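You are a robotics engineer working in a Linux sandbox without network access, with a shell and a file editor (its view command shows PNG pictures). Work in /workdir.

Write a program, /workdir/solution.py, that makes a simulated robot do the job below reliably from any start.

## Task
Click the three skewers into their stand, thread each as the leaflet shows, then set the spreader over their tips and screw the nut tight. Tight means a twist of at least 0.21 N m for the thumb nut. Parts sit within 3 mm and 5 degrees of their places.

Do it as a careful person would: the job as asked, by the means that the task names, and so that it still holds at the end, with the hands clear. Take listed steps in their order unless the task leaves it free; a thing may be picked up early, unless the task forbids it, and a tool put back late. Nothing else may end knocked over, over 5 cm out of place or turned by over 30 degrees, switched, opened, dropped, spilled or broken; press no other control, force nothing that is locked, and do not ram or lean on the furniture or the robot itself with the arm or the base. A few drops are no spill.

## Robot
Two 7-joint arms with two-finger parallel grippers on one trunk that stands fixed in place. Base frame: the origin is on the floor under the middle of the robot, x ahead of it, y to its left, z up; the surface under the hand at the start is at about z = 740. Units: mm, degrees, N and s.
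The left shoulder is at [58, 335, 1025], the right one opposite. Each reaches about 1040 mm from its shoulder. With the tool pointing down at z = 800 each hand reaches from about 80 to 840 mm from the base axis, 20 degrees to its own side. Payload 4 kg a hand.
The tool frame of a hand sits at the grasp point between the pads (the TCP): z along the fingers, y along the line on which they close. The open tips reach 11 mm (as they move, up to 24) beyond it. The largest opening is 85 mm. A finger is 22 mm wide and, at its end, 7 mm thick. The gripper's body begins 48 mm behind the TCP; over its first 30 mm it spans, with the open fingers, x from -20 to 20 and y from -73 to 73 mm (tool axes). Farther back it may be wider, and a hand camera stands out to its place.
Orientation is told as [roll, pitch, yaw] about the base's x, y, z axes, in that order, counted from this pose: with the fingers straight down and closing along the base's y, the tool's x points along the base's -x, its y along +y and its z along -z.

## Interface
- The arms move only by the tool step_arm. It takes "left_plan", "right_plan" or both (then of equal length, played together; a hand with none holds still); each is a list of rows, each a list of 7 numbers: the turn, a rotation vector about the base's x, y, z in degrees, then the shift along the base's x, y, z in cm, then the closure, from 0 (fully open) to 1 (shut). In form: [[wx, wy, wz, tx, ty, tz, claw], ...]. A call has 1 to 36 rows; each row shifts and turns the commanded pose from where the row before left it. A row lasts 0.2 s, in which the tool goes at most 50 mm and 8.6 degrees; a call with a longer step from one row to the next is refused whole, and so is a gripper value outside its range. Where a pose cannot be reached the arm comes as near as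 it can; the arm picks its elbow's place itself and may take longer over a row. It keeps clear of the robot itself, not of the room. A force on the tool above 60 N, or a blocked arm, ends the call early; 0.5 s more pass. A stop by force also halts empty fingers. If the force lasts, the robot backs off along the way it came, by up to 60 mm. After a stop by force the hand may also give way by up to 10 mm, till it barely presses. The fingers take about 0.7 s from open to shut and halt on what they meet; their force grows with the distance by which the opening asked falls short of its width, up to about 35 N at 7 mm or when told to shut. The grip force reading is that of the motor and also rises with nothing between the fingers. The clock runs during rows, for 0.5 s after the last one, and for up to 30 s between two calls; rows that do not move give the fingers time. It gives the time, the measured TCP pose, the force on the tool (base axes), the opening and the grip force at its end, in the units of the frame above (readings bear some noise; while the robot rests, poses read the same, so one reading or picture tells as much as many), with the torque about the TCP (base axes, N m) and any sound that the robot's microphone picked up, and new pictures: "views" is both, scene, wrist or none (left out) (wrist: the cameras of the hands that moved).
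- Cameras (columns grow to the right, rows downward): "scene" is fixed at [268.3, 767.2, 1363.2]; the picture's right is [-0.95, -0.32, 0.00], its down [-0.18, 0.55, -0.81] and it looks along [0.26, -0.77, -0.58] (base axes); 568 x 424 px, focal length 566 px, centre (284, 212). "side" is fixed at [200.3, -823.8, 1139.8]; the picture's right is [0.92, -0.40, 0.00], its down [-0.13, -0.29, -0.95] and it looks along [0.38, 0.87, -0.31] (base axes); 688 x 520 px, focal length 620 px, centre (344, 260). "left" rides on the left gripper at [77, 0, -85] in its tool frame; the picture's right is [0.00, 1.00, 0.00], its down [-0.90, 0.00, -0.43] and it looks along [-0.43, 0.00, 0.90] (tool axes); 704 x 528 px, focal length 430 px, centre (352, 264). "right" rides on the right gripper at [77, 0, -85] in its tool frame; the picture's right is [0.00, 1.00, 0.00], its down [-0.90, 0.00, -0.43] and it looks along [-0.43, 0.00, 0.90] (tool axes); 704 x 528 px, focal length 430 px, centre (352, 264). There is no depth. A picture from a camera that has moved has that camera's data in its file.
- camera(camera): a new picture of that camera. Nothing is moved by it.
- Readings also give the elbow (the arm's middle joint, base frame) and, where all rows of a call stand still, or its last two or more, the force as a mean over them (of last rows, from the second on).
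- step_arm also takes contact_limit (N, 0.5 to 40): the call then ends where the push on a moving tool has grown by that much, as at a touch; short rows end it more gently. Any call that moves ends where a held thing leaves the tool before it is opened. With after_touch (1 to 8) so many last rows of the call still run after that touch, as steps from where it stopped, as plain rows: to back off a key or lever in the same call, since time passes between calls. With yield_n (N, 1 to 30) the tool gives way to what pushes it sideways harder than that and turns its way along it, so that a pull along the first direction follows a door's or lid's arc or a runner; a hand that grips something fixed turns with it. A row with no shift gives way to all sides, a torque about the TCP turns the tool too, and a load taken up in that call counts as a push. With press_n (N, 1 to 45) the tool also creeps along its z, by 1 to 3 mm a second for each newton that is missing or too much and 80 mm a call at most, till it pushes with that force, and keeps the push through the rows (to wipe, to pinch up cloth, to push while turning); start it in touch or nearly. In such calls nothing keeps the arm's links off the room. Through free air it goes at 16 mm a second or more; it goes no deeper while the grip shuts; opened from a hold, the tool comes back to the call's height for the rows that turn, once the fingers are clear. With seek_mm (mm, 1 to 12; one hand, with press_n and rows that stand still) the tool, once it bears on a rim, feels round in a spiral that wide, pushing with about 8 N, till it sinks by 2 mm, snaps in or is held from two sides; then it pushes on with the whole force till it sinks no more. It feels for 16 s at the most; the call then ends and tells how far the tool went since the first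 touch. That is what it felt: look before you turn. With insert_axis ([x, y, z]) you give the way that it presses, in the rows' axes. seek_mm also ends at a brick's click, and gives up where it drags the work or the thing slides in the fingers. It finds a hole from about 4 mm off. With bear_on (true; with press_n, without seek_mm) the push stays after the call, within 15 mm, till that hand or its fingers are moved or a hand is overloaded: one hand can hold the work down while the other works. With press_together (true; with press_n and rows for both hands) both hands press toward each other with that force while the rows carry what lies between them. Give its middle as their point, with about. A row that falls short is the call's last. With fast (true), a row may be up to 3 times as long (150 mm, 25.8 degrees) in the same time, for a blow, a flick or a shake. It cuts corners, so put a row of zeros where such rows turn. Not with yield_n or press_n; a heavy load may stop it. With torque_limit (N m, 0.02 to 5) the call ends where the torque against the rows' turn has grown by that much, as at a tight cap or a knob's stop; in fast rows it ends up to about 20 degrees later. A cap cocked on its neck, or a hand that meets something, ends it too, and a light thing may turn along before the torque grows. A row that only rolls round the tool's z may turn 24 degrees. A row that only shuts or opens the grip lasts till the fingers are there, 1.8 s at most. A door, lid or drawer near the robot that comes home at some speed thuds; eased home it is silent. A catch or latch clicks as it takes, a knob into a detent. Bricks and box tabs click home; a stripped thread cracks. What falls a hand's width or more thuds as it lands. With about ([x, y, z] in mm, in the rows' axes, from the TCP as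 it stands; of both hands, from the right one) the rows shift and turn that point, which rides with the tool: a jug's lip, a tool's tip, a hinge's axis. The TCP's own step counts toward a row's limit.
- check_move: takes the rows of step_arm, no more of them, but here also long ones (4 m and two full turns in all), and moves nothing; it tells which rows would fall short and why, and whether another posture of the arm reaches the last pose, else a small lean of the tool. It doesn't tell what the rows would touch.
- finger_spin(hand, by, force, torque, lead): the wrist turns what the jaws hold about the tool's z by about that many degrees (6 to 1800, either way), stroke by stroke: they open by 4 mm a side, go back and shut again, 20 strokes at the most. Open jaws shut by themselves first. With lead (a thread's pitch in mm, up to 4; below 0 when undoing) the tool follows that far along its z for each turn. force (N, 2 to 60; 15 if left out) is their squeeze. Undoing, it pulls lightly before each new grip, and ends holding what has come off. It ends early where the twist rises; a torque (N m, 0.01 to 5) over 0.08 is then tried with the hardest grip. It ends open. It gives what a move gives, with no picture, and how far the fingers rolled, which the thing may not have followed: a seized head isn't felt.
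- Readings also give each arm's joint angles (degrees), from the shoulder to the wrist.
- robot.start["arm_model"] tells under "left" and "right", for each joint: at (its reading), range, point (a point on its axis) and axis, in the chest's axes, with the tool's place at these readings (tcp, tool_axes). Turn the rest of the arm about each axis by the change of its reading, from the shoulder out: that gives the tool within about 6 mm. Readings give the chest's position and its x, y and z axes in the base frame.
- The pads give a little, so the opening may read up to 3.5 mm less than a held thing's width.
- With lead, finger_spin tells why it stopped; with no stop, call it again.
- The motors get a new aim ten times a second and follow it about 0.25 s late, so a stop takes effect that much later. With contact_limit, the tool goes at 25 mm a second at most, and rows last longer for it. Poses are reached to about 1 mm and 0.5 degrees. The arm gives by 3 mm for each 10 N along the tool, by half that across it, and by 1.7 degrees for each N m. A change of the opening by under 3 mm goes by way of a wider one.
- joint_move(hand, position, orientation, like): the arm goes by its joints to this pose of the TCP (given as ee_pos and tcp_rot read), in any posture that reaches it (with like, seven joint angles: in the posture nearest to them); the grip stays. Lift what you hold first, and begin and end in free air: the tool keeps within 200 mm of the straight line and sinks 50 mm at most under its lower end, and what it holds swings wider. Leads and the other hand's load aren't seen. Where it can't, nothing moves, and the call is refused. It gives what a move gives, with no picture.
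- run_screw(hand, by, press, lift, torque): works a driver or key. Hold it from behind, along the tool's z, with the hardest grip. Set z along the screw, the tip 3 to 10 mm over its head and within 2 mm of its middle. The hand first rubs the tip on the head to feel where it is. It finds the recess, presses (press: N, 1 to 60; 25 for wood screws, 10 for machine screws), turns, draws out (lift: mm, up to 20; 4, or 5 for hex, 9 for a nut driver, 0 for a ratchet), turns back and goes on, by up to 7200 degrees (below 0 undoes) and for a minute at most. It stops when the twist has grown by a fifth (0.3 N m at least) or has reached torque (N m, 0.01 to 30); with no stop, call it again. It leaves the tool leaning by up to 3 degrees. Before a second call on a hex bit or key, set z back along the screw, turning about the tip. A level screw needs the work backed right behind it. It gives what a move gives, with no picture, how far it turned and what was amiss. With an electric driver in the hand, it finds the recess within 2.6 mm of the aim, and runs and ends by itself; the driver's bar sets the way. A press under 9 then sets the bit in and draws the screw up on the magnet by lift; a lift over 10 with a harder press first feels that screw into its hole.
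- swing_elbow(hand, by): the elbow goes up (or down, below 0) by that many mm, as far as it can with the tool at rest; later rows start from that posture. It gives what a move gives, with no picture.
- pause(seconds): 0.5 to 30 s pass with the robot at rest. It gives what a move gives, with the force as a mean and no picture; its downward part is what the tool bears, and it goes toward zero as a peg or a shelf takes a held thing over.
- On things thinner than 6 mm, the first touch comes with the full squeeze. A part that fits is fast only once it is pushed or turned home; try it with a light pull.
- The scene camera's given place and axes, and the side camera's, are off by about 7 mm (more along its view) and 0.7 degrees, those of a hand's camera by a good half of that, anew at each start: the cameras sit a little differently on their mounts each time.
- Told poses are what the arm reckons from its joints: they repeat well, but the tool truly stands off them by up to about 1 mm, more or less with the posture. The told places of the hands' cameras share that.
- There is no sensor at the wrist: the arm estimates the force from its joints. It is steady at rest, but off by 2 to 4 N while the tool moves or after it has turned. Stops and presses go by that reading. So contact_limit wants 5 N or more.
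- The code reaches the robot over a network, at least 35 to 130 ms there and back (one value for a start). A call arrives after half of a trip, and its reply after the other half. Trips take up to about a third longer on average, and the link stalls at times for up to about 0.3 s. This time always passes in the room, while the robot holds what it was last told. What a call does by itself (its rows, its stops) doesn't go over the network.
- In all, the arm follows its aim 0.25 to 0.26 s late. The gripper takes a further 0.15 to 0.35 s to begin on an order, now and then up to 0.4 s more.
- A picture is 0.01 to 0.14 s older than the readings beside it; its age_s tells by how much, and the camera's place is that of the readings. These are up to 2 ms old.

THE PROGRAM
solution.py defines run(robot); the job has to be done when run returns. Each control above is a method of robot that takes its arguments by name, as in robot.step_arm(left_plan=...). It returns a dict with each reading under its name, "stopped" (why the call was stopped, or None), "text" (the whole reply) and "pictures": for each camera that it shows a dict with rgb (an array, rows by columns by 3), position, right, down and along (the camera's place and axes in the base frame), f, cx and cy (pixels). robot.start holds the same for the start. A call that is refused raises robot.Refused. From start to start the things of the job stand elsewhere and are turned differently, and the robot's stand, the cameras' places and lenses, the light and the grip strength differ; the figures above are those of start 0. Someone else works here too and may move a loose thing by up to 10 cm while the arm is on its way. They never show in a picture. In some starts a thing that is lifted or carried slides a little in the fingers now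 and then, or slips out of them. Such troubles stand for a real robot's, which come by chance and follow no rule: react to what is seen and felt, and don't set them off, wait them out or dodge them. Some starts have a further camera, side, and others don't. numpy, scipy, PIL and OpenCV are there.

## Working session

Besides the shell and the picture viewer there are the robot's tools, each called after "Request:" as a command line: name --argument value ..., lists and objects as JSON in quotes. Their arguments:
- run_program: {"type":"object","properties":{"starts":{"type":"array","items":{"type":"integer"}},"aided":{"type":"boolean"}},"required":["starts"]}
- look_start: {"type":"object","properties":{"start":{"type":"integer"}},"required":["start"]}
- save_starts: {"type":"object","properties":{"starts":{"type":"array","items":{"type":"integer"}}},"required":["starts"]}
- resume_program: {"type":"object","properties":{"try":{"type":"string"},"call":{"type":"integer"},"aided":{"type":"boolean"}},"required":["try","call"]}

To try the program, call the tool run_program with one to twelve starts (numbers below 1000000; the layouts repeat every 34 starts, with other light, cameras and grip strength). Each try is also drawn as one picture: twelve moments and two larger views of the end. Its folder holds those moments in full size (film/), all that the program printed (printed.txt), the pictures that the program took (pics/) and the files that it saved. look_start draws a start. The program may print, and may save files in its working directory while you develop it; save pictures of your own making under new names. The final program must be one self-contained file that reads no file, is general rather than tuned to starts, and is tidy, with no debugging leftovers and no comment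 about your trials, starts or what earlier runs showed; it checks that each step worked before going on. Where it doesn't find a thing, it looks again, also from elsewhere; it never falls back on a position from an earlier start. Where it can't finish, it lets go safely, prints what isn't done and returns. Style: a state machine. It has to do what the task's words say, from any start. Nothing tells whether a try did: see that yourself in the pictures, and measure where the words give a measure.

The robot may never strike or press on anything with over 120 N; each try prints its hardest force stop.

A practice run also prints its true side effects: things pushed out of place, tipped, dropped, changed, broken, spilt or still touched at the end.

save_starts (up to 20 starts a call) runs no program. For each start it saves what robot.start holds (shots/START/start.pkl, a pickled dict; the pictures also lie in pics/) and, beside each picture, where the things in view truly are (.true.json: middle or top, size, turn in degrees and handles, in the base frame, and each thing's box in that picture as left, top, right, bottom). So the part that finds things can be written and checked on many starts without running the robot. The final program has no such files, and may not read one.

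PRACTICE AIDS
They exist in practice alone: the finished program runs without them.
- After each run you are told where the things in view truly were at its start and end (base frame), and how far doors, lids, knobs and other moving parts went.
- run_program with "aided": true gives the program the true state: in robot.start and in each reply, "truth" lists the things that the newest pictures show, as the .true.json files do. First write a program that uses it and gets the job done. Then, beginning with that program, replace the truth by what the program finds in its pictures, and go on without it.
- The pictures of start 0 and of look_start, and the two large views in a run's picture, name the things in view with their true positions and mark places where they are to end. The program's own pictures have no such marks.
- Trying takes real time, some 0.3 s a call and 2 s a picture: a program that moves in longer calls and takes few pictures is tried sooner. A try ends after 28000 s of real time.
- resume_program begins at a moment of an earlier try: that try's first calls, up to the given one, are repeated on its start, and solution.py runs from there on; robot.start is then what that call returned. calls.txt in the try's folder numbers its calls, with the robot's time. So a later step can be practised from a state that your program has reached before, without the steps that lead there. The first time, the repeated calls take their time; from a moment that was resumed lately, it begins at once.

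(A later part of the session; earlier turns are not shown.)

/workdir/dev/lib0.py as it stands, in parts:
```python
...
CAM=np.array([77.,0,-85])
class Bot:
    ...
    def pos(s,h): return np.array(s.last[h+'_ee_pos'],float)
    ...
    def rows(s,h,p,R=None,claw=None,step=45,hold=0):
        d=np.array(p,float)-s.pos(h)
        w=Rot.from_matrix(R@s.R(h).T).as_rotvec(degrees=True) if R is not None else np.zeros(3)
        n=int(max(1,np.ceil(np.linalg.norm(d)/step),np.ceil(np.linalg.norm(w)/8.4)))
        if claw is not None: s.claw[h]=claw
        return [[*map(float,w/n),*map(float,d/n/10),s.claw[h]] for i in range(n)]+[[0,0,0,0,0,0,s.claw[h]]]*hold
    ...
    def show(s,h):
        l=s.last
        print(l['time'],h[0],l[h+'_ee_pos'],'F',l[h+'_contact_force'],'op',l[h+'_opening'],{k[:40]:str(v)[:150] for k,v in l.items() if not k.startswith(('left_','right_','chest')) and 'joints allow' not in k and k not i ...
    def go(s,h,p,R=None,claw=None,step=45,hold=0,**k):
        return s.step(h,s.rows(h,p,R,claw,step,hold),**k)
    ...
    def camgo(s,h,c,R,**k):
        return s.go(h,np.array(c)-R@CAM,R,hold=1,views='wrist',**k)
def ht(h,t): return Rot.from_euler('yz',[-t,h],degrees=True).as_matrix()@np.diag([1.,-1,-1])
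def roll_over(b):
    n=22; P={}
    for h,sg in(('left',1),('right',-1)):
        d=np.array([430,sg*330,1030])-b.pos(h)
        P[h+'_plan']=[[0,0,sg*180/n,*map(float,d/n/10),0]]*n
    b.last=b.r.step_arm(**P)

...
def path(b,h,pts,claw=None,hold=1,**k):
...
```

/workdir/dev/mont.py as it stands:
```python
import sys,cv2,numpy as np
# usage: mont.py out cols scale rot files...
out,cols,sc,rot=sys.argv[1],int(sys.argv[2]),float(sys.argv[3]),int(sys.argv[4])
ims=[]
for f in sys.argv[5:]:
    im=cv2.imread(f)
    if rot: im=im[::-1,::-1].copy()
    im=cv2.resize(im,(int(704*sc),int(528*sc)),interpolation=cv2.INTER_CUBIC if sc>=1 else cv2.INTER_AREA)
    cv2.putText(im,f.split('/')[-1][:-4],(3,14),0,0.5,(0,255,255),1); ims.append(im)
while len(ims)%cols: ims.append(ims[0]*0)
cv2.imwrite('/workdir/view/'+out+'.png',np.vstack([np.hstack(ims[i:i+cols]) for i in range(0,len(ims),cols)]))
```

Request:
run_program --starts '[34,68,102,136]' --aided true

```text
start 34: the program ran to its end; ended at 426 s after 120 calls; force stops 0; side effects: none; picture: runs/007_start34/film.png
truly, at the start (base frame, mm): skewer stand middle [581.0, 50.0, 817.0], turned -90.0 degrees; sausage round middle [362.0, 175.0, 750.0], turned 7.0 degrees; sausage round middle [429.0, -69.0, 750.0], turned -59.0 degrees; sausage round middle [504.0, 235.0, 756.0], turned -27.0 degrees; green pepper square middle [443.0, 122.0, 745.0], turned -179.0 degrees; green pepper square middle [621.0, 192.0, 751.0], turned 79.0 degrees; green pepper square middle [400.0, 285.0, 745.0], turned 18.0 degrees; curled shrimp middle [313.0, -33.0, 747.0], turned -19.0 degrees; curled shrimp middle [613.0, -137.0, 753.0], turned -61.0 degrees; curled shrimp middle [427.0, 51.0, 747.0], turned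 80.0 degrees; red onion square middle [817.0, -274.0, 746.0], turned 115.0 degrees; red onion square middle [487.0, -213.0, 746.0], turned 22.0 degrees; red onion square middle [511.0, -69.0, 752.0], turned 29.0 degrees; cherry tomato middle [715.0, -137.0, 758.0], turned 69.0 degrees; cherry tomato middle [397.0, -134.0, 752.0], turned 64.0 degrees; cherry tomato middle [699.0, -71.0, 758.0], turned -81.0 degrees
truly, at the end (base frame, mm): skewer stand middle [582.0, 48.0, 817.0], turned -90.0 degrees; sausage round middle [359.0, 110.0, 750.0], turned 14.0 degrees; sausage round middle [429.0, -69.0, 750.0], turned -59.0 degrees; sausage round middle [633.0, 48.0, 778.0], turned -24.0 degrees; green pepper square middle [555.0, 94.0, 773.0], turned 119.0 degrees; green pepper square middle [633.0, 49.0, 794.0], turned 72.0 degrees; green pepper square middle [400.0, 285.0, 745.0], turned 18.0 degrees; curled shrimp middle [313.0, -33.0, 747.0], turned -19.0 degrees; curled shrimp middle [623.0, -139.0, 753.0], turned -49.0 degrees; curled shrimp middle [557.0, 96.0, 785.0], turned 26.0 degrees; red onion square middle [817.0, -274.0, 746.0], turned 115.0 degrees; red onion square middle [635.0, 48.0, 805.0], turned -3.0 degrees; red onion square middle [511.0, -69.0, 752.0], turned 30.0 degrees; cherry tomato middle [634.0, 47.0, 824.0], turned 32.0 degrees; cherry tomato middle [397.0, -134.0, 752.0], turned 64.0 degrees; cherry tomato middle [699.0, -71.0, 758.0], turned -81.0 degrees
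real 1010.6472594738007

start 68: the program ran to its end; ended at 485 s after 120 calls; force stops 0; side effects: none; picture: runs/007_start68/film.png
truly, at the start (base frame, mm): skewer stand middle [581.0, 50.0, 817.0], turned -90.0 degrees; sausage round middle [362.0, 175.0, 750.0], turned 7.0 degrees; sausage round middle [429.0, -69.0, 750.0], turned -59.0 degrees; sausage round middle [504.0, 235.0, 756.0], turned -27.0 degrees; green pepper square middle [443.0, 122.0, 745.0], turned -179.0 degrees; green pepper square middle [621.0, 192.0, 751.0], turned 79.0 degrees; green pepper square middle [400.0, 285.0, 745.0], turned 18.0 degrees; curled shrimp middle [313.0, -33.0, 747.0], turned -19.0 degrees; curled shrimp middle [613.0, -137.0, 753.0], turned -61.0 degrees; curled shrimp middle [427.0, 52.0, 747.0], turned 80.0 degrees; red onion square middle [817.0, -274.0, 746.0], turned 115.0 degrees; red onion square middle [487.0, -213.0, 746.0], turned 22.0 degrees; red onion square middle [511.0, -69.0, 752.0], turned 30.0 degrees; cherry tomato middle [715.0, -137.0, 758.0], turned 69.0 degrees; cherry tomato middle [397.0, -134.0, 752.0], turned 64.0 degrees; cherry tomato middle [699.0, -71.0, 758.0], turned -81.0 degrees
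truly, at the end (base frame, mm): skewer stand middle [581.0, 51.0, 817.0], turned -90.0 degrees; sausage round middle [556.0, 97.0, 778.0], turned -35.0 degrees; sausage round middle [429.0, -69.0, 750.0], turned -59.0 degrees; sausage round middle [632.0, 50.0, 778.0], turned 6.0 degrees; green pepper square middle [554.0, 95.0, 794.0], turned 119.0 degrees; green pepper square middle [633.0, 51.0, 794.0], turned 90.0 degrees; green pepper square middle [400.0, 285.0, 745.0], turned 18.0 degrees; curled shrimp middle [313.0, -33.0, 747.0], turned -19.0 degrees; curled shrimp middle [622.0, -137.0, 753.0], turned -54.0 degrees; curled shrimp middle [449.0, 2.0, 747.0], turned 72.0 degrees; red onion square middle [817.0, -274.0, 746.0], turned 115.0 degrees; red onion square middle [633.0, 51.0, 805.0], turned 3.0 degrees; red onion square middle [511.0, -69.0, 752.0], turned 30.0 degrees; cherry tomato middle [633.0, 50.0, 824.0], turned 53.0 degrees; cherry tomato middle [397.0, -134.0, 752.0], turned 64.0 degrees; cherry tomato middle [699.0, -71.0, 758.0], turned -81.0 degrees
real 1237.0190589427948

start 102: the program ran to its end; ended at 426 s after 120 calls; force stops 0; side effects: none; picture: runs/007_start102/film.png
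truly, at the start (base frame, mm): skewer stand middle [581.0, 50.0, 817.0], turned -90.0 degrees; sausage round middle [362.0, 175.0, 750.0], turned 7.0 degrees; sausage round middle [429.0, -69.0, 750.0], turned -59.0 degrees; sausage round middle [504.0, 235.0, 756.0], turned -27.0 degrees; green pepper square middle [443.0, 122.0, 745.0], turned -179.0 degrees; green pepper square middle [621.0, 192.0, 751.0], turned 79.0 degrees; green pepper square middle [400.0, 285.0, 745.0], turned 18.0 degrees; curled shrimp middle [313.0, -33.0, 747.0], turned -19.0 degrees; curled shrimp middle [613.0, -137.0, 753.0], turned -61.0 degrees; curled shrimp middle [427.0, 52.0, 747.0], turned 80.0 degrees; red onion square middle [817.0, -274.0, 746.0], turned 115.0 degrees; red onion square middle [487.0, -213.0, 746.0], turned 22.0 degrees; red onion square middle [511.0, -69.0, 752.0], turned 30.0 degrees; cherry tomato middle [715.0, -137.0, 758.0], turned 69.0 degrees; cherry tomato middle [397.0, -134.0, 752.0], turned 64.0 degrees; cherry tomato middle [699.0, -71.0, 758.0], turned -81.0 degrees
truly, at the end (base frame, mm): skewer stand middle [580.0, 51.0, 817.0], turned -90.0 degrees; sausage round middle [555.0, 95.0, 778.0], turned -33.0 degrees; sausage round middle [429.0, -69.0, 750.0], turned -59.0 degrees; sausage round middle [632.0, 50.0, 778.0], turned 9.0 degrees; green pepper square middle [554.0, 96.0, 794.0], turned 119.0 degrees; green pepper square middle [525.0, 195.0, 751.0], turned 76.0 degrees; green pepper square middle [400.0, 285.0, 745.0], turned 18.0 degrees; curled shrimp middle [313.0, -33.0, 747.0], turned -19.0 degrees; curled shrimp middle [619.0, -135.0, 753.0], turned -59.0 degrees; curled shrimp middle [555.0, 97.0, 806.0], turned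 27.0 degrees; red onion square middle [817.0, -274.0, 746.0], turned 115.0 degrees; red onion square middle [632.0, 50.0, 795.0], turned 0.0 degrees; red onion square middle [511.0, -69.0, 752.0], turned 30.0 degrees; cherry tomato middle [631.0, 51.0, 814.0], turned 31.0 degrees; cherry tomato middle [397.0, -134.0, 752.0], turned 64.0 degrees; cherry tomato middle [699.0, -71.0, 758.0], turned -81.0 degrees
real 1029.4487481117249

start 136: the program ran to its end; ended at 436 s after 120 calls; force stops 0; side effects: none; picture: runs/007_start136/film.png
truly, at the start (base frame, mm): skewer stand middle [581.0, 50.0, 817.0], turned -90.0 degrees; sausage round middle [362.0, 175.0, 750.0], turned 7.0 degrees; sausage round middle [429.0, -69.0, 750.0], turned -59.0 degrees; sausage round middle [504.0, 235.0, 756.0], turned -27.0 degrees; green pepper square middle [443.0, 122.0, 745.0], turned -179.0 degrees; green pepper square middle [621.0, 192.0, 751.0], turned 79.0 degrees; green pepper square middle [400.0, 285.0, 745.0], turned 18.0 degrees; curled shrimp middle [313.0, -33.0, 747.0], turned -19.0 degrees; curled shrimp middle [613.0, -137.0, 753.0], turned -61.0 degrees; curled shrimp middle [427.0, 52.0, 747.0], turned 80.0 degrees; red onion square middle [817.0, -274.0, 746.0], turned 115.0 degrees; red onion square middle [487.0, -213.0, 746.0], turned 22.0 degrees; red onion square middle [511.0, -69.0, 752.0], turned 30.0 degrees; cherry tomato middle [715.0, -137.0, 758.0], turned 69.0 degrees; cherry tomato middle [397.0, -134.0, 752.0], turned 64.0 degrees; cherry tomato middle [699.0, -71.0, 758.0], turned -81.0 degrees
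truly, at the end (base frame, mm): skewer stand middle [581.0, 50.0, 817.0], turned -90.0 degrees; sausage round middle [556.0, 96.0, 778.0], turned -31.0 degrees; sausage round middle [429.0, -69.0, 750.0], turned -59.0 degrees; sausage round middle [632.0, 50.0, 778.0], turned 6.0 degrees; green pepper square middle [555.0, 96.0, 794.0], turned 120.0 degrees; green pepper square middle [634.0, 50.0, 794.0], turned 90.0 degrees; green pepper square middle [400.0, 285.0, 745.0], turned 18.0 degrees; curled shrimp middle [313.0, -33.0, 747.0], turned -19.0 degrees; curled shrimp middle [629.0, -139.0, 753.0], turned -47.0 degrees; curled shrimp middle [433.0, 62.0, 747.0], turned 80.0 degrees; red onion square middle [817.0, -274.0, 746.0], turned 115.0 degrees; red onion square middle [633.0, 49.0, 805.0], turned 0.0 degrees; red onion square middle [511.0, -69.0, 752.0], turned 30.0 degrees; cherry tomato middle [633.0, 49.0, 824.0], turned 53.0 degrees; cherry tomato middle [397.0, -134.0, 752.0], turned 64.0 degrees; cherry tomato middle [699.0, -71.0, 758.0], turned -81.0 degrees
real 1109.2527868747711
```

```bash
cd /workdir; for d in runs/007_start34; do echo $d; ls $d/pics/*.png | xargs -n1 basename | tr '\n' ' '; tail -n +22 $d/log.txt | sed 's/the force on the tool changed by as much as was asked.*got/LIMIT/'; done
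```

```text
runs/007_start34
000_left.png 000_right.png 000_scene.png 000_side.png 031_left.png 037_left.png 040_right.png 041_left.png 047_left.png 050_right.png 051_left.png 057_left.png 060_right.png 061_left.png 067_left.png 070_right.png 071_left.png 076_left.png 080_right.png 083_right.png 088_right.png 091_left.png 092_right.png 097_right.png 101_left.png 102_right.png 107_right.png 110_left.png 118_left.png 119_right.png 120_left.png 122_left.png 123_right.png 126_right.png 131_right.png 132_left.png 134_left.png 137_left.png 140_left.png 143_left.png 145_left.png 148_left.png 149_right.png 150_left.png 50.8 l [552.9, 3.9, 948.8] F [0.2, -1.1, 1.9] op 20.8 
sausage round 7.0 -30 -60
54.6 l [358.5, 177.1, 809.6] F [1.4, 0.2, 2.1] op 55.9 
55.9 l [359.1, 176.7, 769.1] F [-0.1, -0.4, -1.1] op 55.9 
57.2 l [358.2, 177.5, 769.0] F [1.2, -0.2, -0.5] op 0.0 
60.1 l [553.2, 97.6, 919.8] F [-1.0, -0.3, -0.3] op 0.0 
61.1 l [553.4, 99.2, 919.8] F [2.1, -2.8, -1.0] op 0.0 
62.8 l [554.1, 99.5, 901.0] F [-0.1, 2.7, 4.6] op 0.0 {'heard': 'snap', 'stopped in row 5 (left hand)': "LIMIT"}
64.2 l [552.7, 98.8, 900.1] F [-1.4, 1.8, 0.7] op 44.0 
[]
sausage round -27.0 -30 0
66.8 l [500.3, 237.3, 815.2] F [-2.2, 2.2, 1.3] op 55.1 
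68.0 l [501.3, 236.6, 775.6] F [-1.3, 3.1, 1.1] op 55.1 
69.4 l [500.5, 237.1, 776.1] F [-1.7, 0.9, 0.6] op 33.5 
72.4 l [628.1, 50.4, 919.3] F [-0.6, 3.3, 1.3] op 33.5 
73.3 l [629.0, 49.9, 919.3] F [-0.3, 2.9, 0.5] op 33.5 
76.1 l [629.9, 49.7, 864.4] F [1.3, -2.5, 1.9] op 33.5 
77.2 l [629.1, 50.3, 864.0] F [-0.2, 0.0, 0.0] op 44.3 
[('sausage round', [633.0, 48.0, 778.0], -24.0, 0)]
green pepper square -179.0 1 -60
80.2 l [438.6, 121.7, 806.6] F [-0.6, -0.2, 3.2] op 55.1 
81.6 l [439.9, 122.2, 766.5] F [-0.4, -0.7, -0.7] op 55.1 
83.3 l [438.9, 121.2, 766.2] F [-0.6, -0.3, 1.4] op 32.1 
86.9 l [552.4, 98.7, 921.8] F [-2.2, -1.1, 1.2] op 32.1 
87.8 l [553.1, 98.5, 921.9] F [-1.3, -0.5, 0.8] op 32.1 
90.6 l [553.2, 98.2, 867.2] F [2.8, -1.8, 0.1] op 32.1 
91.7 l [552.9, 98.9, 866.3] F [2.7, 0.4, -0.9] op 42.1 
[('green pepper square', [555.0, 94.0, 773.0], 121.0, 0)]
green pepper square 79.0 -11 0
95.0 l [617.5, 192.5, 812.9] F [-0.8, -0.5, 0.6] op 54.8 
96.3 l [616.5, 192.7, 771.6] F [2.2, -0.5, -1.0] op 54.8 
97.6 l [617.5, 192.6, 773.0] F [1.8, 0.3, -0.4] op 32.1 
100.2 l [628.6, 49.8, 922.0] F [-0.1, 1.4, 0.1] op 32.1 
101.1 l [629.4, 49.8, 921.1] F [3.2, 0.7, -0.8] op 32.1 
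103.9 l [629.4, 49.1, 866.0] F [1.1, -2.1, 4.2] op 32.1 
105.0 l [629.1, 50.0, 866.1] F [-1.3, 0.5, 1.4] op 42.1 
[('sausage round', [633.0, 48.0, 778.0], -24.0, 0), ('green pepper square', [633.0, 49.0, 794.0], 73.0, 0)]
curled shrimp 80.0 -10 -60
108.1 l [422.9, 52.0, 806.4] F [-1.7, 0.3, 0.5] op 55.1 
109.2 l [423.4, 51.1, 766.5] F [-2.1, -1.6, 0.0] op 55.1 
110.5 l [423.7, 51.8, 766.6] F [-1.8, -0.3, 0.6] op 40.0 
113.7 l [552.7, 99.3, 919.8] F [-2.7, 0.1, -0.6] op 40.0 
114.7 l [552.2, 97.8, 919.4] F [-2.4, -0.3, 2.1] op 40.0 
117.4 l [552.6, 97.8, 863.5] F [0.5, 0.3, -1.1] op 40.0 
118.6 l [552.5, 97.8, 863.6] F [0.7, -0.8, -0.6] op 50.5 
[('green pepper square', [555.0, 93.0, 773.0], 119.0, 0), ('curled shrimp', [557.0, 96.0, 785.0], 26.0, 0)]
121.8 l [559.8, 250.0, 900.3] F [-2.1, 1.5, -1.3] op 50.5 
curled shrimp -61.0 29 0
125.9 r [609.0, -139.8, 812.4] F [1.4, -0.9, 4.4] op 55.1 
127.0 r [609.8, -138.5, 772.4] F [0.5, 0.0, 2.6] op 55.1 
128.4 r [609.6, -136.9, 781.6] F [-3.7, 0.0, 15.7] op 0.0 
129.4 r [613.8, -138.7, 811.9] F [1.8, -0.2, 6.8] op 0.0 {'stopped in row 3 (right hand)': 'the held thing left the tool; the commanded pose is now the measured one'}
131.1 r [623.2, 49.0, 911.7] F [0.8, -0.2, 3.0] op 0.0 
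132.7 r [624.1, 48.9, 899.9] F [-0.5, -0.8, 1.3] op 0.0 {'stopped in row 5 (right hand)': "LIMIT"}
134.1 r [624.2, 48.6, 899.5] F [0.3, 0.5, -0.1] op 50.0 
[('sausage round', [633.0, 48.0, 778.0], -24.0, 0), ('green pepper square', [633.0, 49.0, 794.0], 73.0, 0)]
red onion square 22.0 22 0
137.5 r [482.8, -214.7, 806.6] F [-0.4, -0.3, -0.9] op 55.1 
138.9 r [483.8, -213.9, 766.4] F [0.0, 1.7, -0.1] op 55.1 
140.1 r [483.1, -214.6, 766.7] F [0.6, 0.6, -0.2] op 30.0 
143.4 r [629.3, 50.3, 921.0] F [0.6, 0.9, -0.1] op 30.0 
144.4 r [628.8, 49.9, 919.4] F [0.9, 0.4, -0.2] op 30.0 
147.2 r [630.0, 49.0, 865.9] F [1.0, -1.0, 2.8] op 30.0 
148.8 r [628.7, 50.0, 864.9] F [-0.1, 1.1, 0.1] op 40.0 
[('sausage round', [633.0, 48.0, 778.0], -24.0, 0), ('green pepper square', [633.0, 49.0, 794.0], 73.0, 0), ('red onion square', [635.0, 48.0, 805.0], -2.0, 0)]
cherry tomato 69.0 20 0
151.6 r [711.1, -139.2, 815.6] F [-0.5, -1.5, 1.2] op 55.1 
153.0 r [711.0, -137.8, 775.5] F [-0.7, 1.2, 0.8] op 55.1 
154.4 r [711.4, -137.9, 775.3] F [-0.3, -0.5, 2.1] op 28.4 
157.1 r [628.2, 49.6, 917.0] F [-0.4, -0.1, -0.3] op 28.4 
158.1 r [629.0, 50.3, 918.2] F [-0.2, -0.5, 0.2] op 28.4 
160.8 r [629.9, 49.6, 862.8] F [1.8, -1.5, 0.5] op 28.4 
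162.0 r [629.4, 50.5, 863.3] F [-0.4, 0.6, 0.3] op 38.1 
[('sausage round', [633.0, 48.0, 778.0], -24.0, 0), ('green pepper square', [633.0, 49.0, 794.0], 73.0, 0), ('red onion square', [635.0, 48.0, 805.0], -2.0, 0), ('cherry tomato', [634.0, 47.0, 824.0], 32.0, 0)]
166.8 r [559.8, -150.3, 899.6] F [-1.3, 1.1, -1.6] op 38.1 
spreader
171.3 l [703.9, 214.5, 816.0] F [2.0, 0.3, -2.2] op 42.4 
172.4 l [703.5, 215.4, 777.6] F [0.0, -0.8, -1.7] op 42.4 
173.8 l [703.5, 214.5, 776.7] F [-0.2, -1.3, -0.6] op 24.0 
176.8 l [579.4, 50.2, 933.9] F [-0.6, 0.6, -1.8] op 24.0 
177.8 l [578.5, 50.5, 932.3] F [1.7, -0.5, -1.8] op 24.0 
180.7 l [579.2, 48.8, 898.6] F [-0.7, -0.6, 1.6] op 24.0 {'stopped in row 11 (left hand)': "LIMIT"}
182.0 l [579.2, 50.2, 898.7] F [-1.2, 0.9, 0.3] op 38.1 
183.0 l [578.0, 50.3, 968.9] F [-0.4, 0.8, -0.3] op 38.1 
187.3 l [560.4, 220.4, 880.0] F [-3.1, -0.1, -1.6] op 85.3 
nut
191.9 r [646.4, -220.6, 808.5] F [-0.6, 0.2, 0.4] op 51.3 
193.3 r [646.5, -221.0, 768.0] F [0.4, 0.1, 0.7] op 51.3 
194.7 r [646.3, -220.9, 768.1] F [0.9, 0.8, 1.5] op 28.9 
197.8 r [580.8, 50.5, 930.3] F [0.2, -0.3, -2.1] op 28.9 
198.8 r [580.8, 49.7, 929.6] F [-0.9, 0.6, -1.2] op 28.9 
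200.8 r [582.4, 48.3, 918.3] F [4.1, 0.3, -0.6] op 28.9 {'stopped in row 7 (right hand)': "LIMIT"}
264.9 r [582.5, 48.5, 920.3] F [-0.7, 0.5, -1.3] op 43.5 {'fingers rolled': '880.0', 'strokes': '6'}
[-0.4, 0.2, 39.6] [-0.17, 0.29, -0.13] s rolled: 880.0
strokes: 6
337.6 r [582.7, 48.3, 917.4] F [0.1, 0.0, -0.3] op 42.9 {'fingers rolled': '890.0', 'strokes': '6'}
[0.7, 0.2, 49.8] [-0.09, 0.2, 0.0] s rolled: 890.0
strokes: 6
400.8 r [582.3, 48.2, 915.3] F [0.0, -0.3, 0.4] op 42.9 {'fingers rolled': '553.0', 'strokes': '6'}
[-0.7, -1.1, -160.6] [0.09, 0.16, 0.09] s rolled: 553.0
strokes: 6
stopped: the twist at the wrist rose to the torque asked for
413.0 r [582.2, 48.2, 915.3] F [0.8, -0.6, 0.9] op 42.9 {'fingers rolled': '1.0', 'strokes': '2'}
[-0.5, -1.1, -163.7] [0.22, 0.28, 0.24] s rolled: 1.0
strokes: 2
stopped: the twist at the wrist rose to the torque asked for
424.8 r [582.4, 48.3, 915.3] F [0.6, -0.3, 0.5] op 42.9 {'fingers rolled': '1.0', 'strokes': '2'}
[-0.4, -1.2, -166.0] [0.02, 0.33, -0.09] s rolled: 1.0
strokes: 2
stopped: the twist at the wrist rose to the torque asked for
426.3 r [582.3, 48.0, 966.0] F [0.4, -0.5, 0.2] op 0.0 
```

```bash
cd /workdir/runs/007_start34/pics; python3 /workdir/dev/mont.py a 3 0.8 0 047_left.png 067_left.png 071_left.png 076_left.png 083_right.png 107_right.png 118_left.png 131_right.png 150_left.png; cd ../..; for s in 68 102 136; do grep -A4 '^curled' 007_start$s/log.txt | cut -c1-150;  grep -A1 'fingers rolled' 007_start$s/log.txt | cut -c1-150; done
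```

```text
curled shrimp 80.0 -10 -60
113.0 l [423.0, 53.0, 806.7] F [-0.4, -0.7, 1.6] op 55.1 
114.5 l [423.0, 52.4, 766.2] F [-0.8, -1.4, 1.2] op 55.1 
115.8 l [422.9, 52.2, 766.3] F [-1.2, -1.9, 0.6] op 0.0 
119.1 l [552.9, 98.7, 919.1] F [-0.2, -0.3, 1.7] op 0.0 
--
curled shrimp -61.0 29 0
130.7 r [608.9, -139.3, 812.0] F [3.3, 5.4, 3.7] op 55.1 
131.9 r [609.5, -139.2, 772.5] F [3.2, 5.0, 3.9] op 55.1 
133.7 r [608.3, -133.7, 781.4] F [3.4, 3.4, 5.1] op 0.0 {'stopped in row 1 (right hand)': 'the held thing left the tool; the commanded pose is now the
136.5 r [628.9, 51.3, 919.4] F [4.3, 6.2, 2.3] op 0.0 
272.0 r [580.3, 51.2, 915.8] F [-1.5, -2.5, -0.1] op 44.0 {'fingers rolled': '870.0', 'strokes': '6'}
[-0.3, -0.5, 49.3] [0.77, -0.79, -0.22] s rolled: 870.0
--
345.2 r [580.2, 50.8, 912.0] F [-0.8, -3.5, -0.4] op 44.0 {'fingers rolled': '900.0', 'strokes': '6'}
[-1.1, -0.4, 49.1] [0.78, -0.74, -0.25] s rolled: 900.0
--
396.1 r [580.0, 50.8, 911.3] F [-0.9, -1.4, 1.2] op 44.0 {'fingers rolled': '399.0', 'strokes': '5'}
[0.6, 0.4, -122.2] [0.24, -0.34, -0.08] s rolled: 399.0
--
445.5 r [580.2, 50.8, 910.5] F [0.2, 0.3, 0.1] op 44.0 {'fingers rolled': '480.0', 'strokes': '5'}
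[-0.3, -0.1, 115.2] [0.16, -0.09, -0.11] s rolled: 480.0
--
483.4 r [580.5, 50.4, 910.5] F [-0.3, -1.0, 0.1] op 43.3 {'fingers rolled': '160.0', 'strokes': '5'}
[-0.2, -0.2, 113.5] [0.32, -0.21, 0.05] s rolled: 160.0
curled shrimp 80.0 -10 -60
111.0 l [423.1, 52.8, 806.5] F [1.4, -1.0, 0.3] op 55.6 
112.5 l [423.1, 53.3, 766.4] F [-0.1, -0.6, 1.9] op 55.6 
113.9 l [423.6, 51.9, 766.8] F [-0.5, -1.1, 0.6] op 40.0 
117.2 l [552.5, 99.6, 920.0] F [-2.1, -0.3, 2.4] op 40.0 
--
curled shrimp -61.0 29 0
130.2 r [609.5, -139.5, 812.4] F [1.0, -0.1, 0.6] op 55.2 
131.5 r [609.6, -138.4, 772.9] F [2.0, -1.5, 0.6] op 55.2 
132.9 r [610.1, -134.6, 782.2] F [1.6, 0.3, 1.4] op 0.0 {'stopped in row 1 (right hand)': 'the held thing left the tool; the commanded pose is now the
135.7 r [629.0, 50.4, 919.1] F [1.7, -0.2, 2.3] op 0.0 
271.1 r [580.8, 51.4, 919.1] F [-0.5, -1.2, 0.1] op 43.6 {'fingers rolled': '870.0', 'strokes': '6'}
[0.2, -0.4, 49.9] [0.22, 0.23, -0.2] s rolled: 870.0
--
330.8 r [580.6, 51.9, 916.2] F [-1.6, -1.5, 1.2] op 42.8 {'fingers rolled': '720.0', 'strokes': '5'}
[-0.5, -0.3, 49.9] [0.28, 0.22, -0.23] s rolled: 720.0
--
390.5 r [579.9, 51.2, 912.2] F [-1.4, 0.5, 1.4] op 42.8 {'fingers rolled': '720.0', 'strokes': '5'}
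[-0.5, 0.4, 50.0] [-0.1, 0.22, -0.04] s rolled: 720.0
--
411.9 r [580.1, 51.4, 912.5] F [-0.7, -0.6, 1.5] op 42.8 {'fingers rolled': '11.0', 'strokes': '2'}
[0.3, -0.2, -145.8] [0.06, -0.07, -0.04] s rolled: 11.0
--
424.3 r [580.0, 51.4, 912.6] F [-1.6, 0.0, 0.8] op 42.8 {'fingers rolled': '1.0', 'strokes': '2'}
[0.2, -0.2, -149.6] [-0.09, -0.04, 0.03] s rolled: 1.0
curled shrimp 80.0 -10 -60
112.4 l [422.5, 52.5, 806.7] F [-0.1, 0.0, -0.8] op 55.2 
113.8 l [423.6, 52.9, 766.5] F [0.2, -0.6, -0.2] op 55.2 
115.1 l [422.7, 51.9, 769.0] F [-0.7, -0.3, 5.5] op 37.9 
116.2 l [423.4, 52.5, 804.0] F [0.0, 0.1, -1.4] op 0.0 {'stopped in row 3 (left hand)': 'the held thing left the tool; the commanded pose is now the m
--
curled shrimp -61.0 29 0
128.9 r [609.8, -138.9, 812.3] F [4.4, 3.4, 0.2] op 55.2 
130.1 r [609.6, -138.2, 772.6] F [3.2, 1.0, -0.7] op 55.2 
131.4 r [610.2, -138.6, 779.6] F [0.0, 4.6, 12.3] op 0.0 
132.4 r [614.5, -137.1, 825.8] F [5.1, 4.0, 6.8] op 0.0 {'stopped in row 3 (right hand)': 'the held thing left the tool; the commanded pose is now the
267.8 r [581.2, 50.1, 916.3] F [-0.2, -0.1, 1.3] op 43.9 {'fingers rolled': '880.0', 'strokes': '6'}
[0.4, -0.2, 40.5] [0.02, -0.06, -0.18] s rolled: 880.0
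--
327.7 r [581.1, 50.3, 914.4] F [-2.3, -1.3, 0.9] op 43.9 {'fingers rolled': '710.0', 'strokes': '5'}
[-0.3, -0.4, 49.9] [0.08, -0.46, -0.22] s rolled: 710.0
--
392.4 r [581.4, 50.4, 912.0] F [1.4, 1.2, 0.5] op 42.8 {'fingers rolled': '578.0', 'strokes': '6'}
[0.2, 0.5, -123.1] [-0.02, 0.03, -0.2] s rolled: 578.0
--
420.6 r [581.3, 50.3, 911.6] F [-2.4, 1.3, 1.9] op 43.2 {'fingers rolled': '203.0', 'strokes': '4'}
[-0.1, 0.4, -157.6] [-0.03, -0.5, -0.11] s rolled: 203.0
--
433.9 r [580.9, 50.4, 911.5] F [1.8, 3.4, 1.7] op 44.4 {'fingers rolled': '22.0', 'strokes': '2'}
[0.0, 0.3, 173.3] [-0.44, -0.01, -0.22] s rolled: 22.0
```

View /workdir/view/a.png

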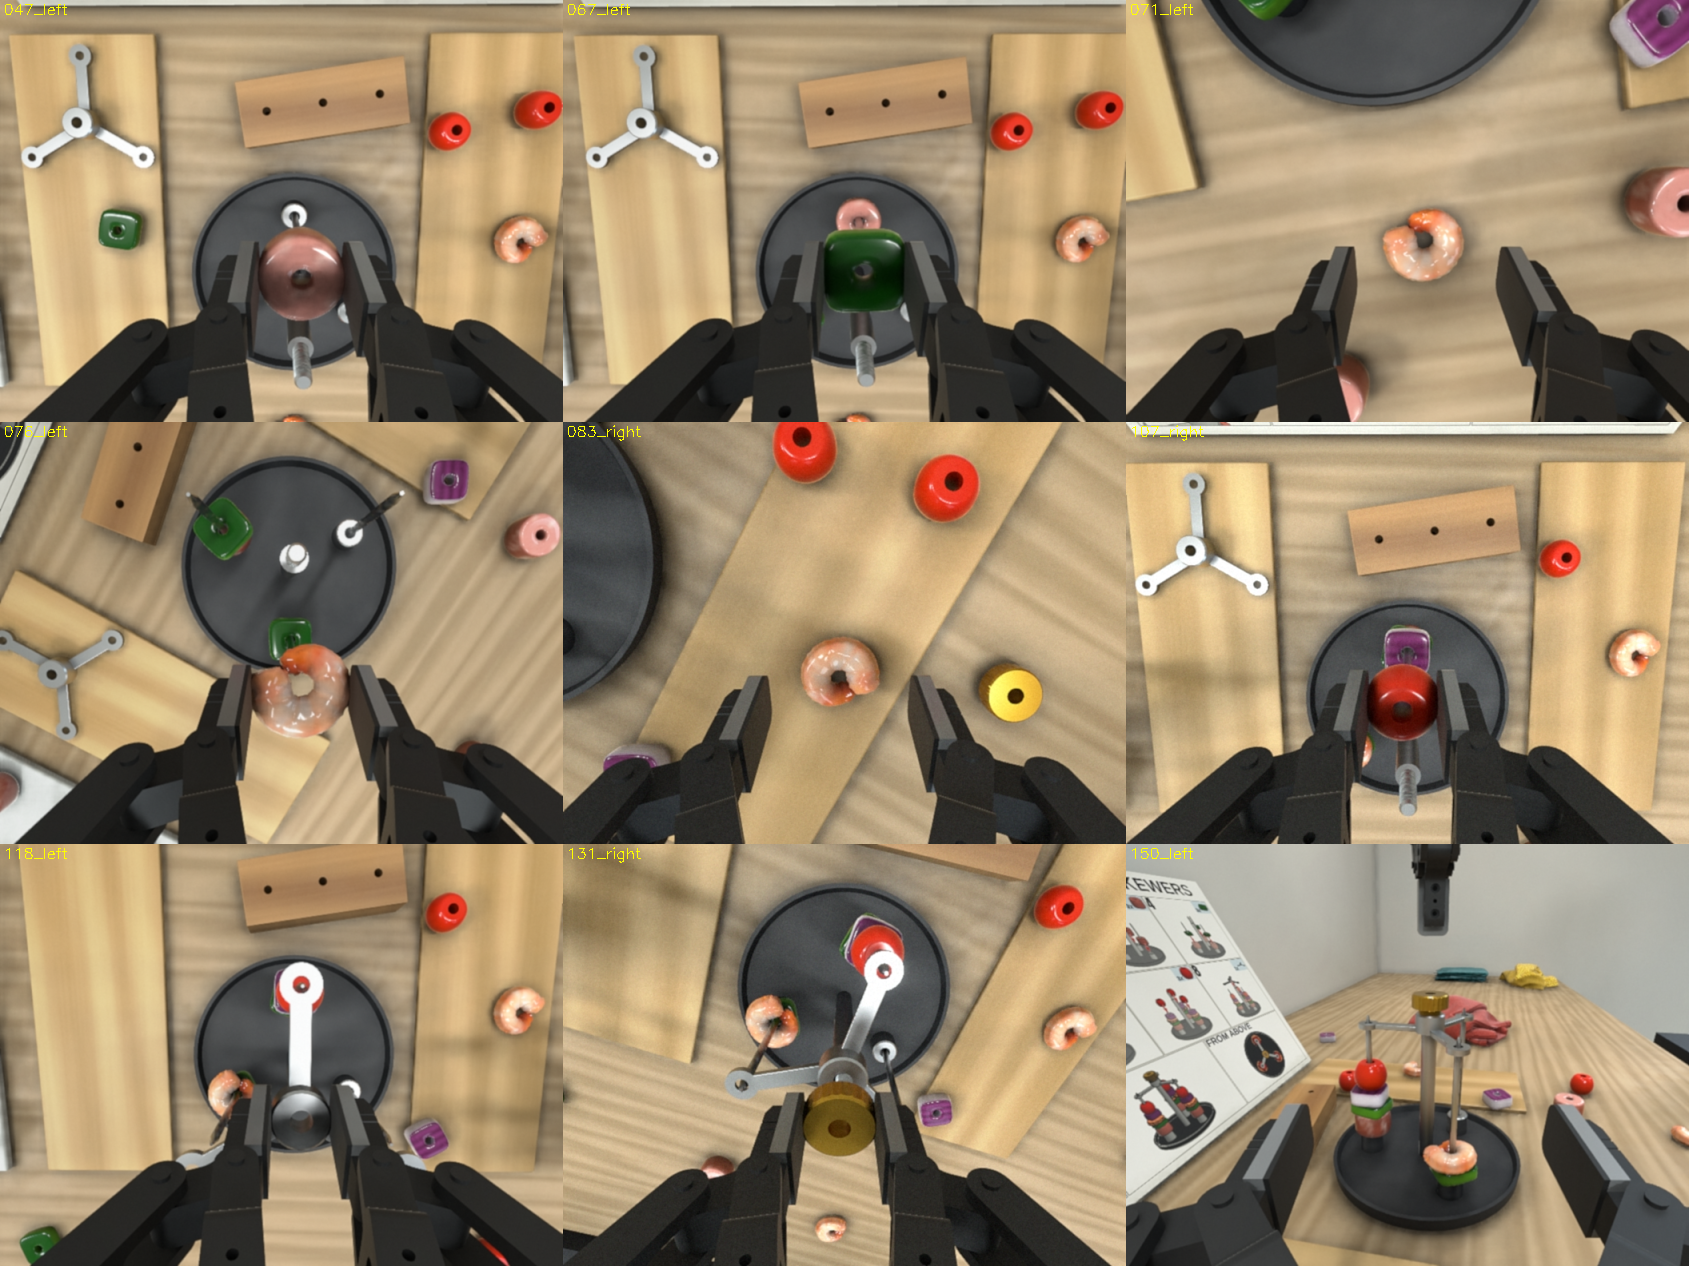

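```bash
cd /workdir; grep -h -A4 'fingers rolled' runs/007_start68/log.txt | grep -v '^\[\|^[0-9]\|^--' | tr '\n' '|'; echo;  grep -h -A4 'fingers rolled' runs/007_start136/log.txt | grep -v '^\[\|^[0-9]\|^--'| tr '\n' '|'
cd dev; cat > e6.py <<'E'
import pickle
def both(b,goals,**k):
    P={h:b.rows(h,np.array(c)-R@CAM,R) for h,(c,R) in goals.items()};n=max(map(len,P.values()))+1
    b.last=b.r.step_arm(**{h+'_plan':r+[[0]*6+[b.claw[h]]]*(n-len(r)) for h,r in P.items()},**k);b.show('left');b.show('right');return b.last
def run(robot):
    b=Bot(robot); Z=np.array([0,0,1.]); D=[]
    T=robot.start['truth']
    def keep(tag,r):
        for h,p in r['pictures'].items():
            if h in('left','right'):
                q=dict(p);q['rgb']=cv2.imencode('.png',p['rgb'])[1]
                D.append(dict(tag=tag,hand=h,pic=q,read={k:v for k,v in r.items() if k not in('pictures','text')}))
    keep('start',robot.start)
    roll_over(b)
    for x in(340,510,680): keep('survey',both(b,{'left':([x,190,1180],ht(0,25)),'right':([x,-230,1180],ht(0,25))},views='wrist'))
    S=np.array(T[0]['centre'][:2]+[740.])
    food=T[1:]
    for h,sg in(('left',1),('right',-1)):
        o='right' if sg>0 else 'left'
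        b.go(o,[400,-sg*420,1030],ht(0,10))
        path(b,h,[(np.r_[b.pos(h)[:2],1030],b.R(h),45)])
        keep('stand',b.camgo(h,S+[50,sg*70,330],ht(-sg*20,22)))
        keep('stand',b.camgo(h,S+[-90,sg*30,320],ht(0,38)))
        mine=[t for t in food if (t['centre'][1]-S[1]+40)*sg>0]
        mine.sort(key=lambda t:-t['tilt']-5*('shrimp' in t['name']))
        pick=[];
        for t in mine:
            if t['tilt'] or 'shrimp' in t['name'] or t['name'] not in [p['name'] for p in pick]: pick.append(t)
        for t in pick:
            c=np.array(t['centre']);d=c[:2]-[58,sg*335];hd=np.degrees(np.arctan2(d[1],d[0]))
            tl=max(12,np.degrees(np.arcsin(np.clip((np.linalg.norm(d)-660)/309,0,.8))))
            R=ht(hd,tl)
            keep(('high',t),path(b,h,[(np.r_[b.pos(h)[:2],935],b.R(h),45),(np.r_[c[:2]-40*d/np.linalg.norm(d),935],R,45)],views='wrist',claw=.3))
            near=np.linalg.norm(c[:2]-S[:2])<125 or np.linalg.norm(c[:2]-S[:2]-[140,-20])<130
            f=c[:2]+70*d/np.linalg.norm(d)
            keep(('low',t),path(b,h,[(np.r_[c[:2]+5*d/np.linalg.norm(d),850 if near else 820],R,45)],views='wrist'))
        path(b,h,[(np.r_[b.pos(h)[:2],1000],b.R(h),45)],claw=0)
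    pickle.dump((T,D),open('data.pkl','wb'))
E
cat lib0.py e6.py > ../solution.py; df -h /workdir | tail -1
```

```text
strokes: 6|strokes: 6|strokes: 5|stopped: the twist at the wrist rose to the torque asked for|strokes: 5|stopped: the twist at the wrist rose to the torque asked for|strokes: 5|stopped: the twist at the wrist rose to the torque asked for|
strokes: 6|strokes: 5|strokes: 6|stopped: the twist at the wrist rose to the torque asked for|strokes: 4|stopped: the twist at the wrist rose to the torque asked for|strokes: 2|stopped: the twist at the wrist rose to the torque asked for|/dev/vda        252G  1.8G   80G   3% /
```

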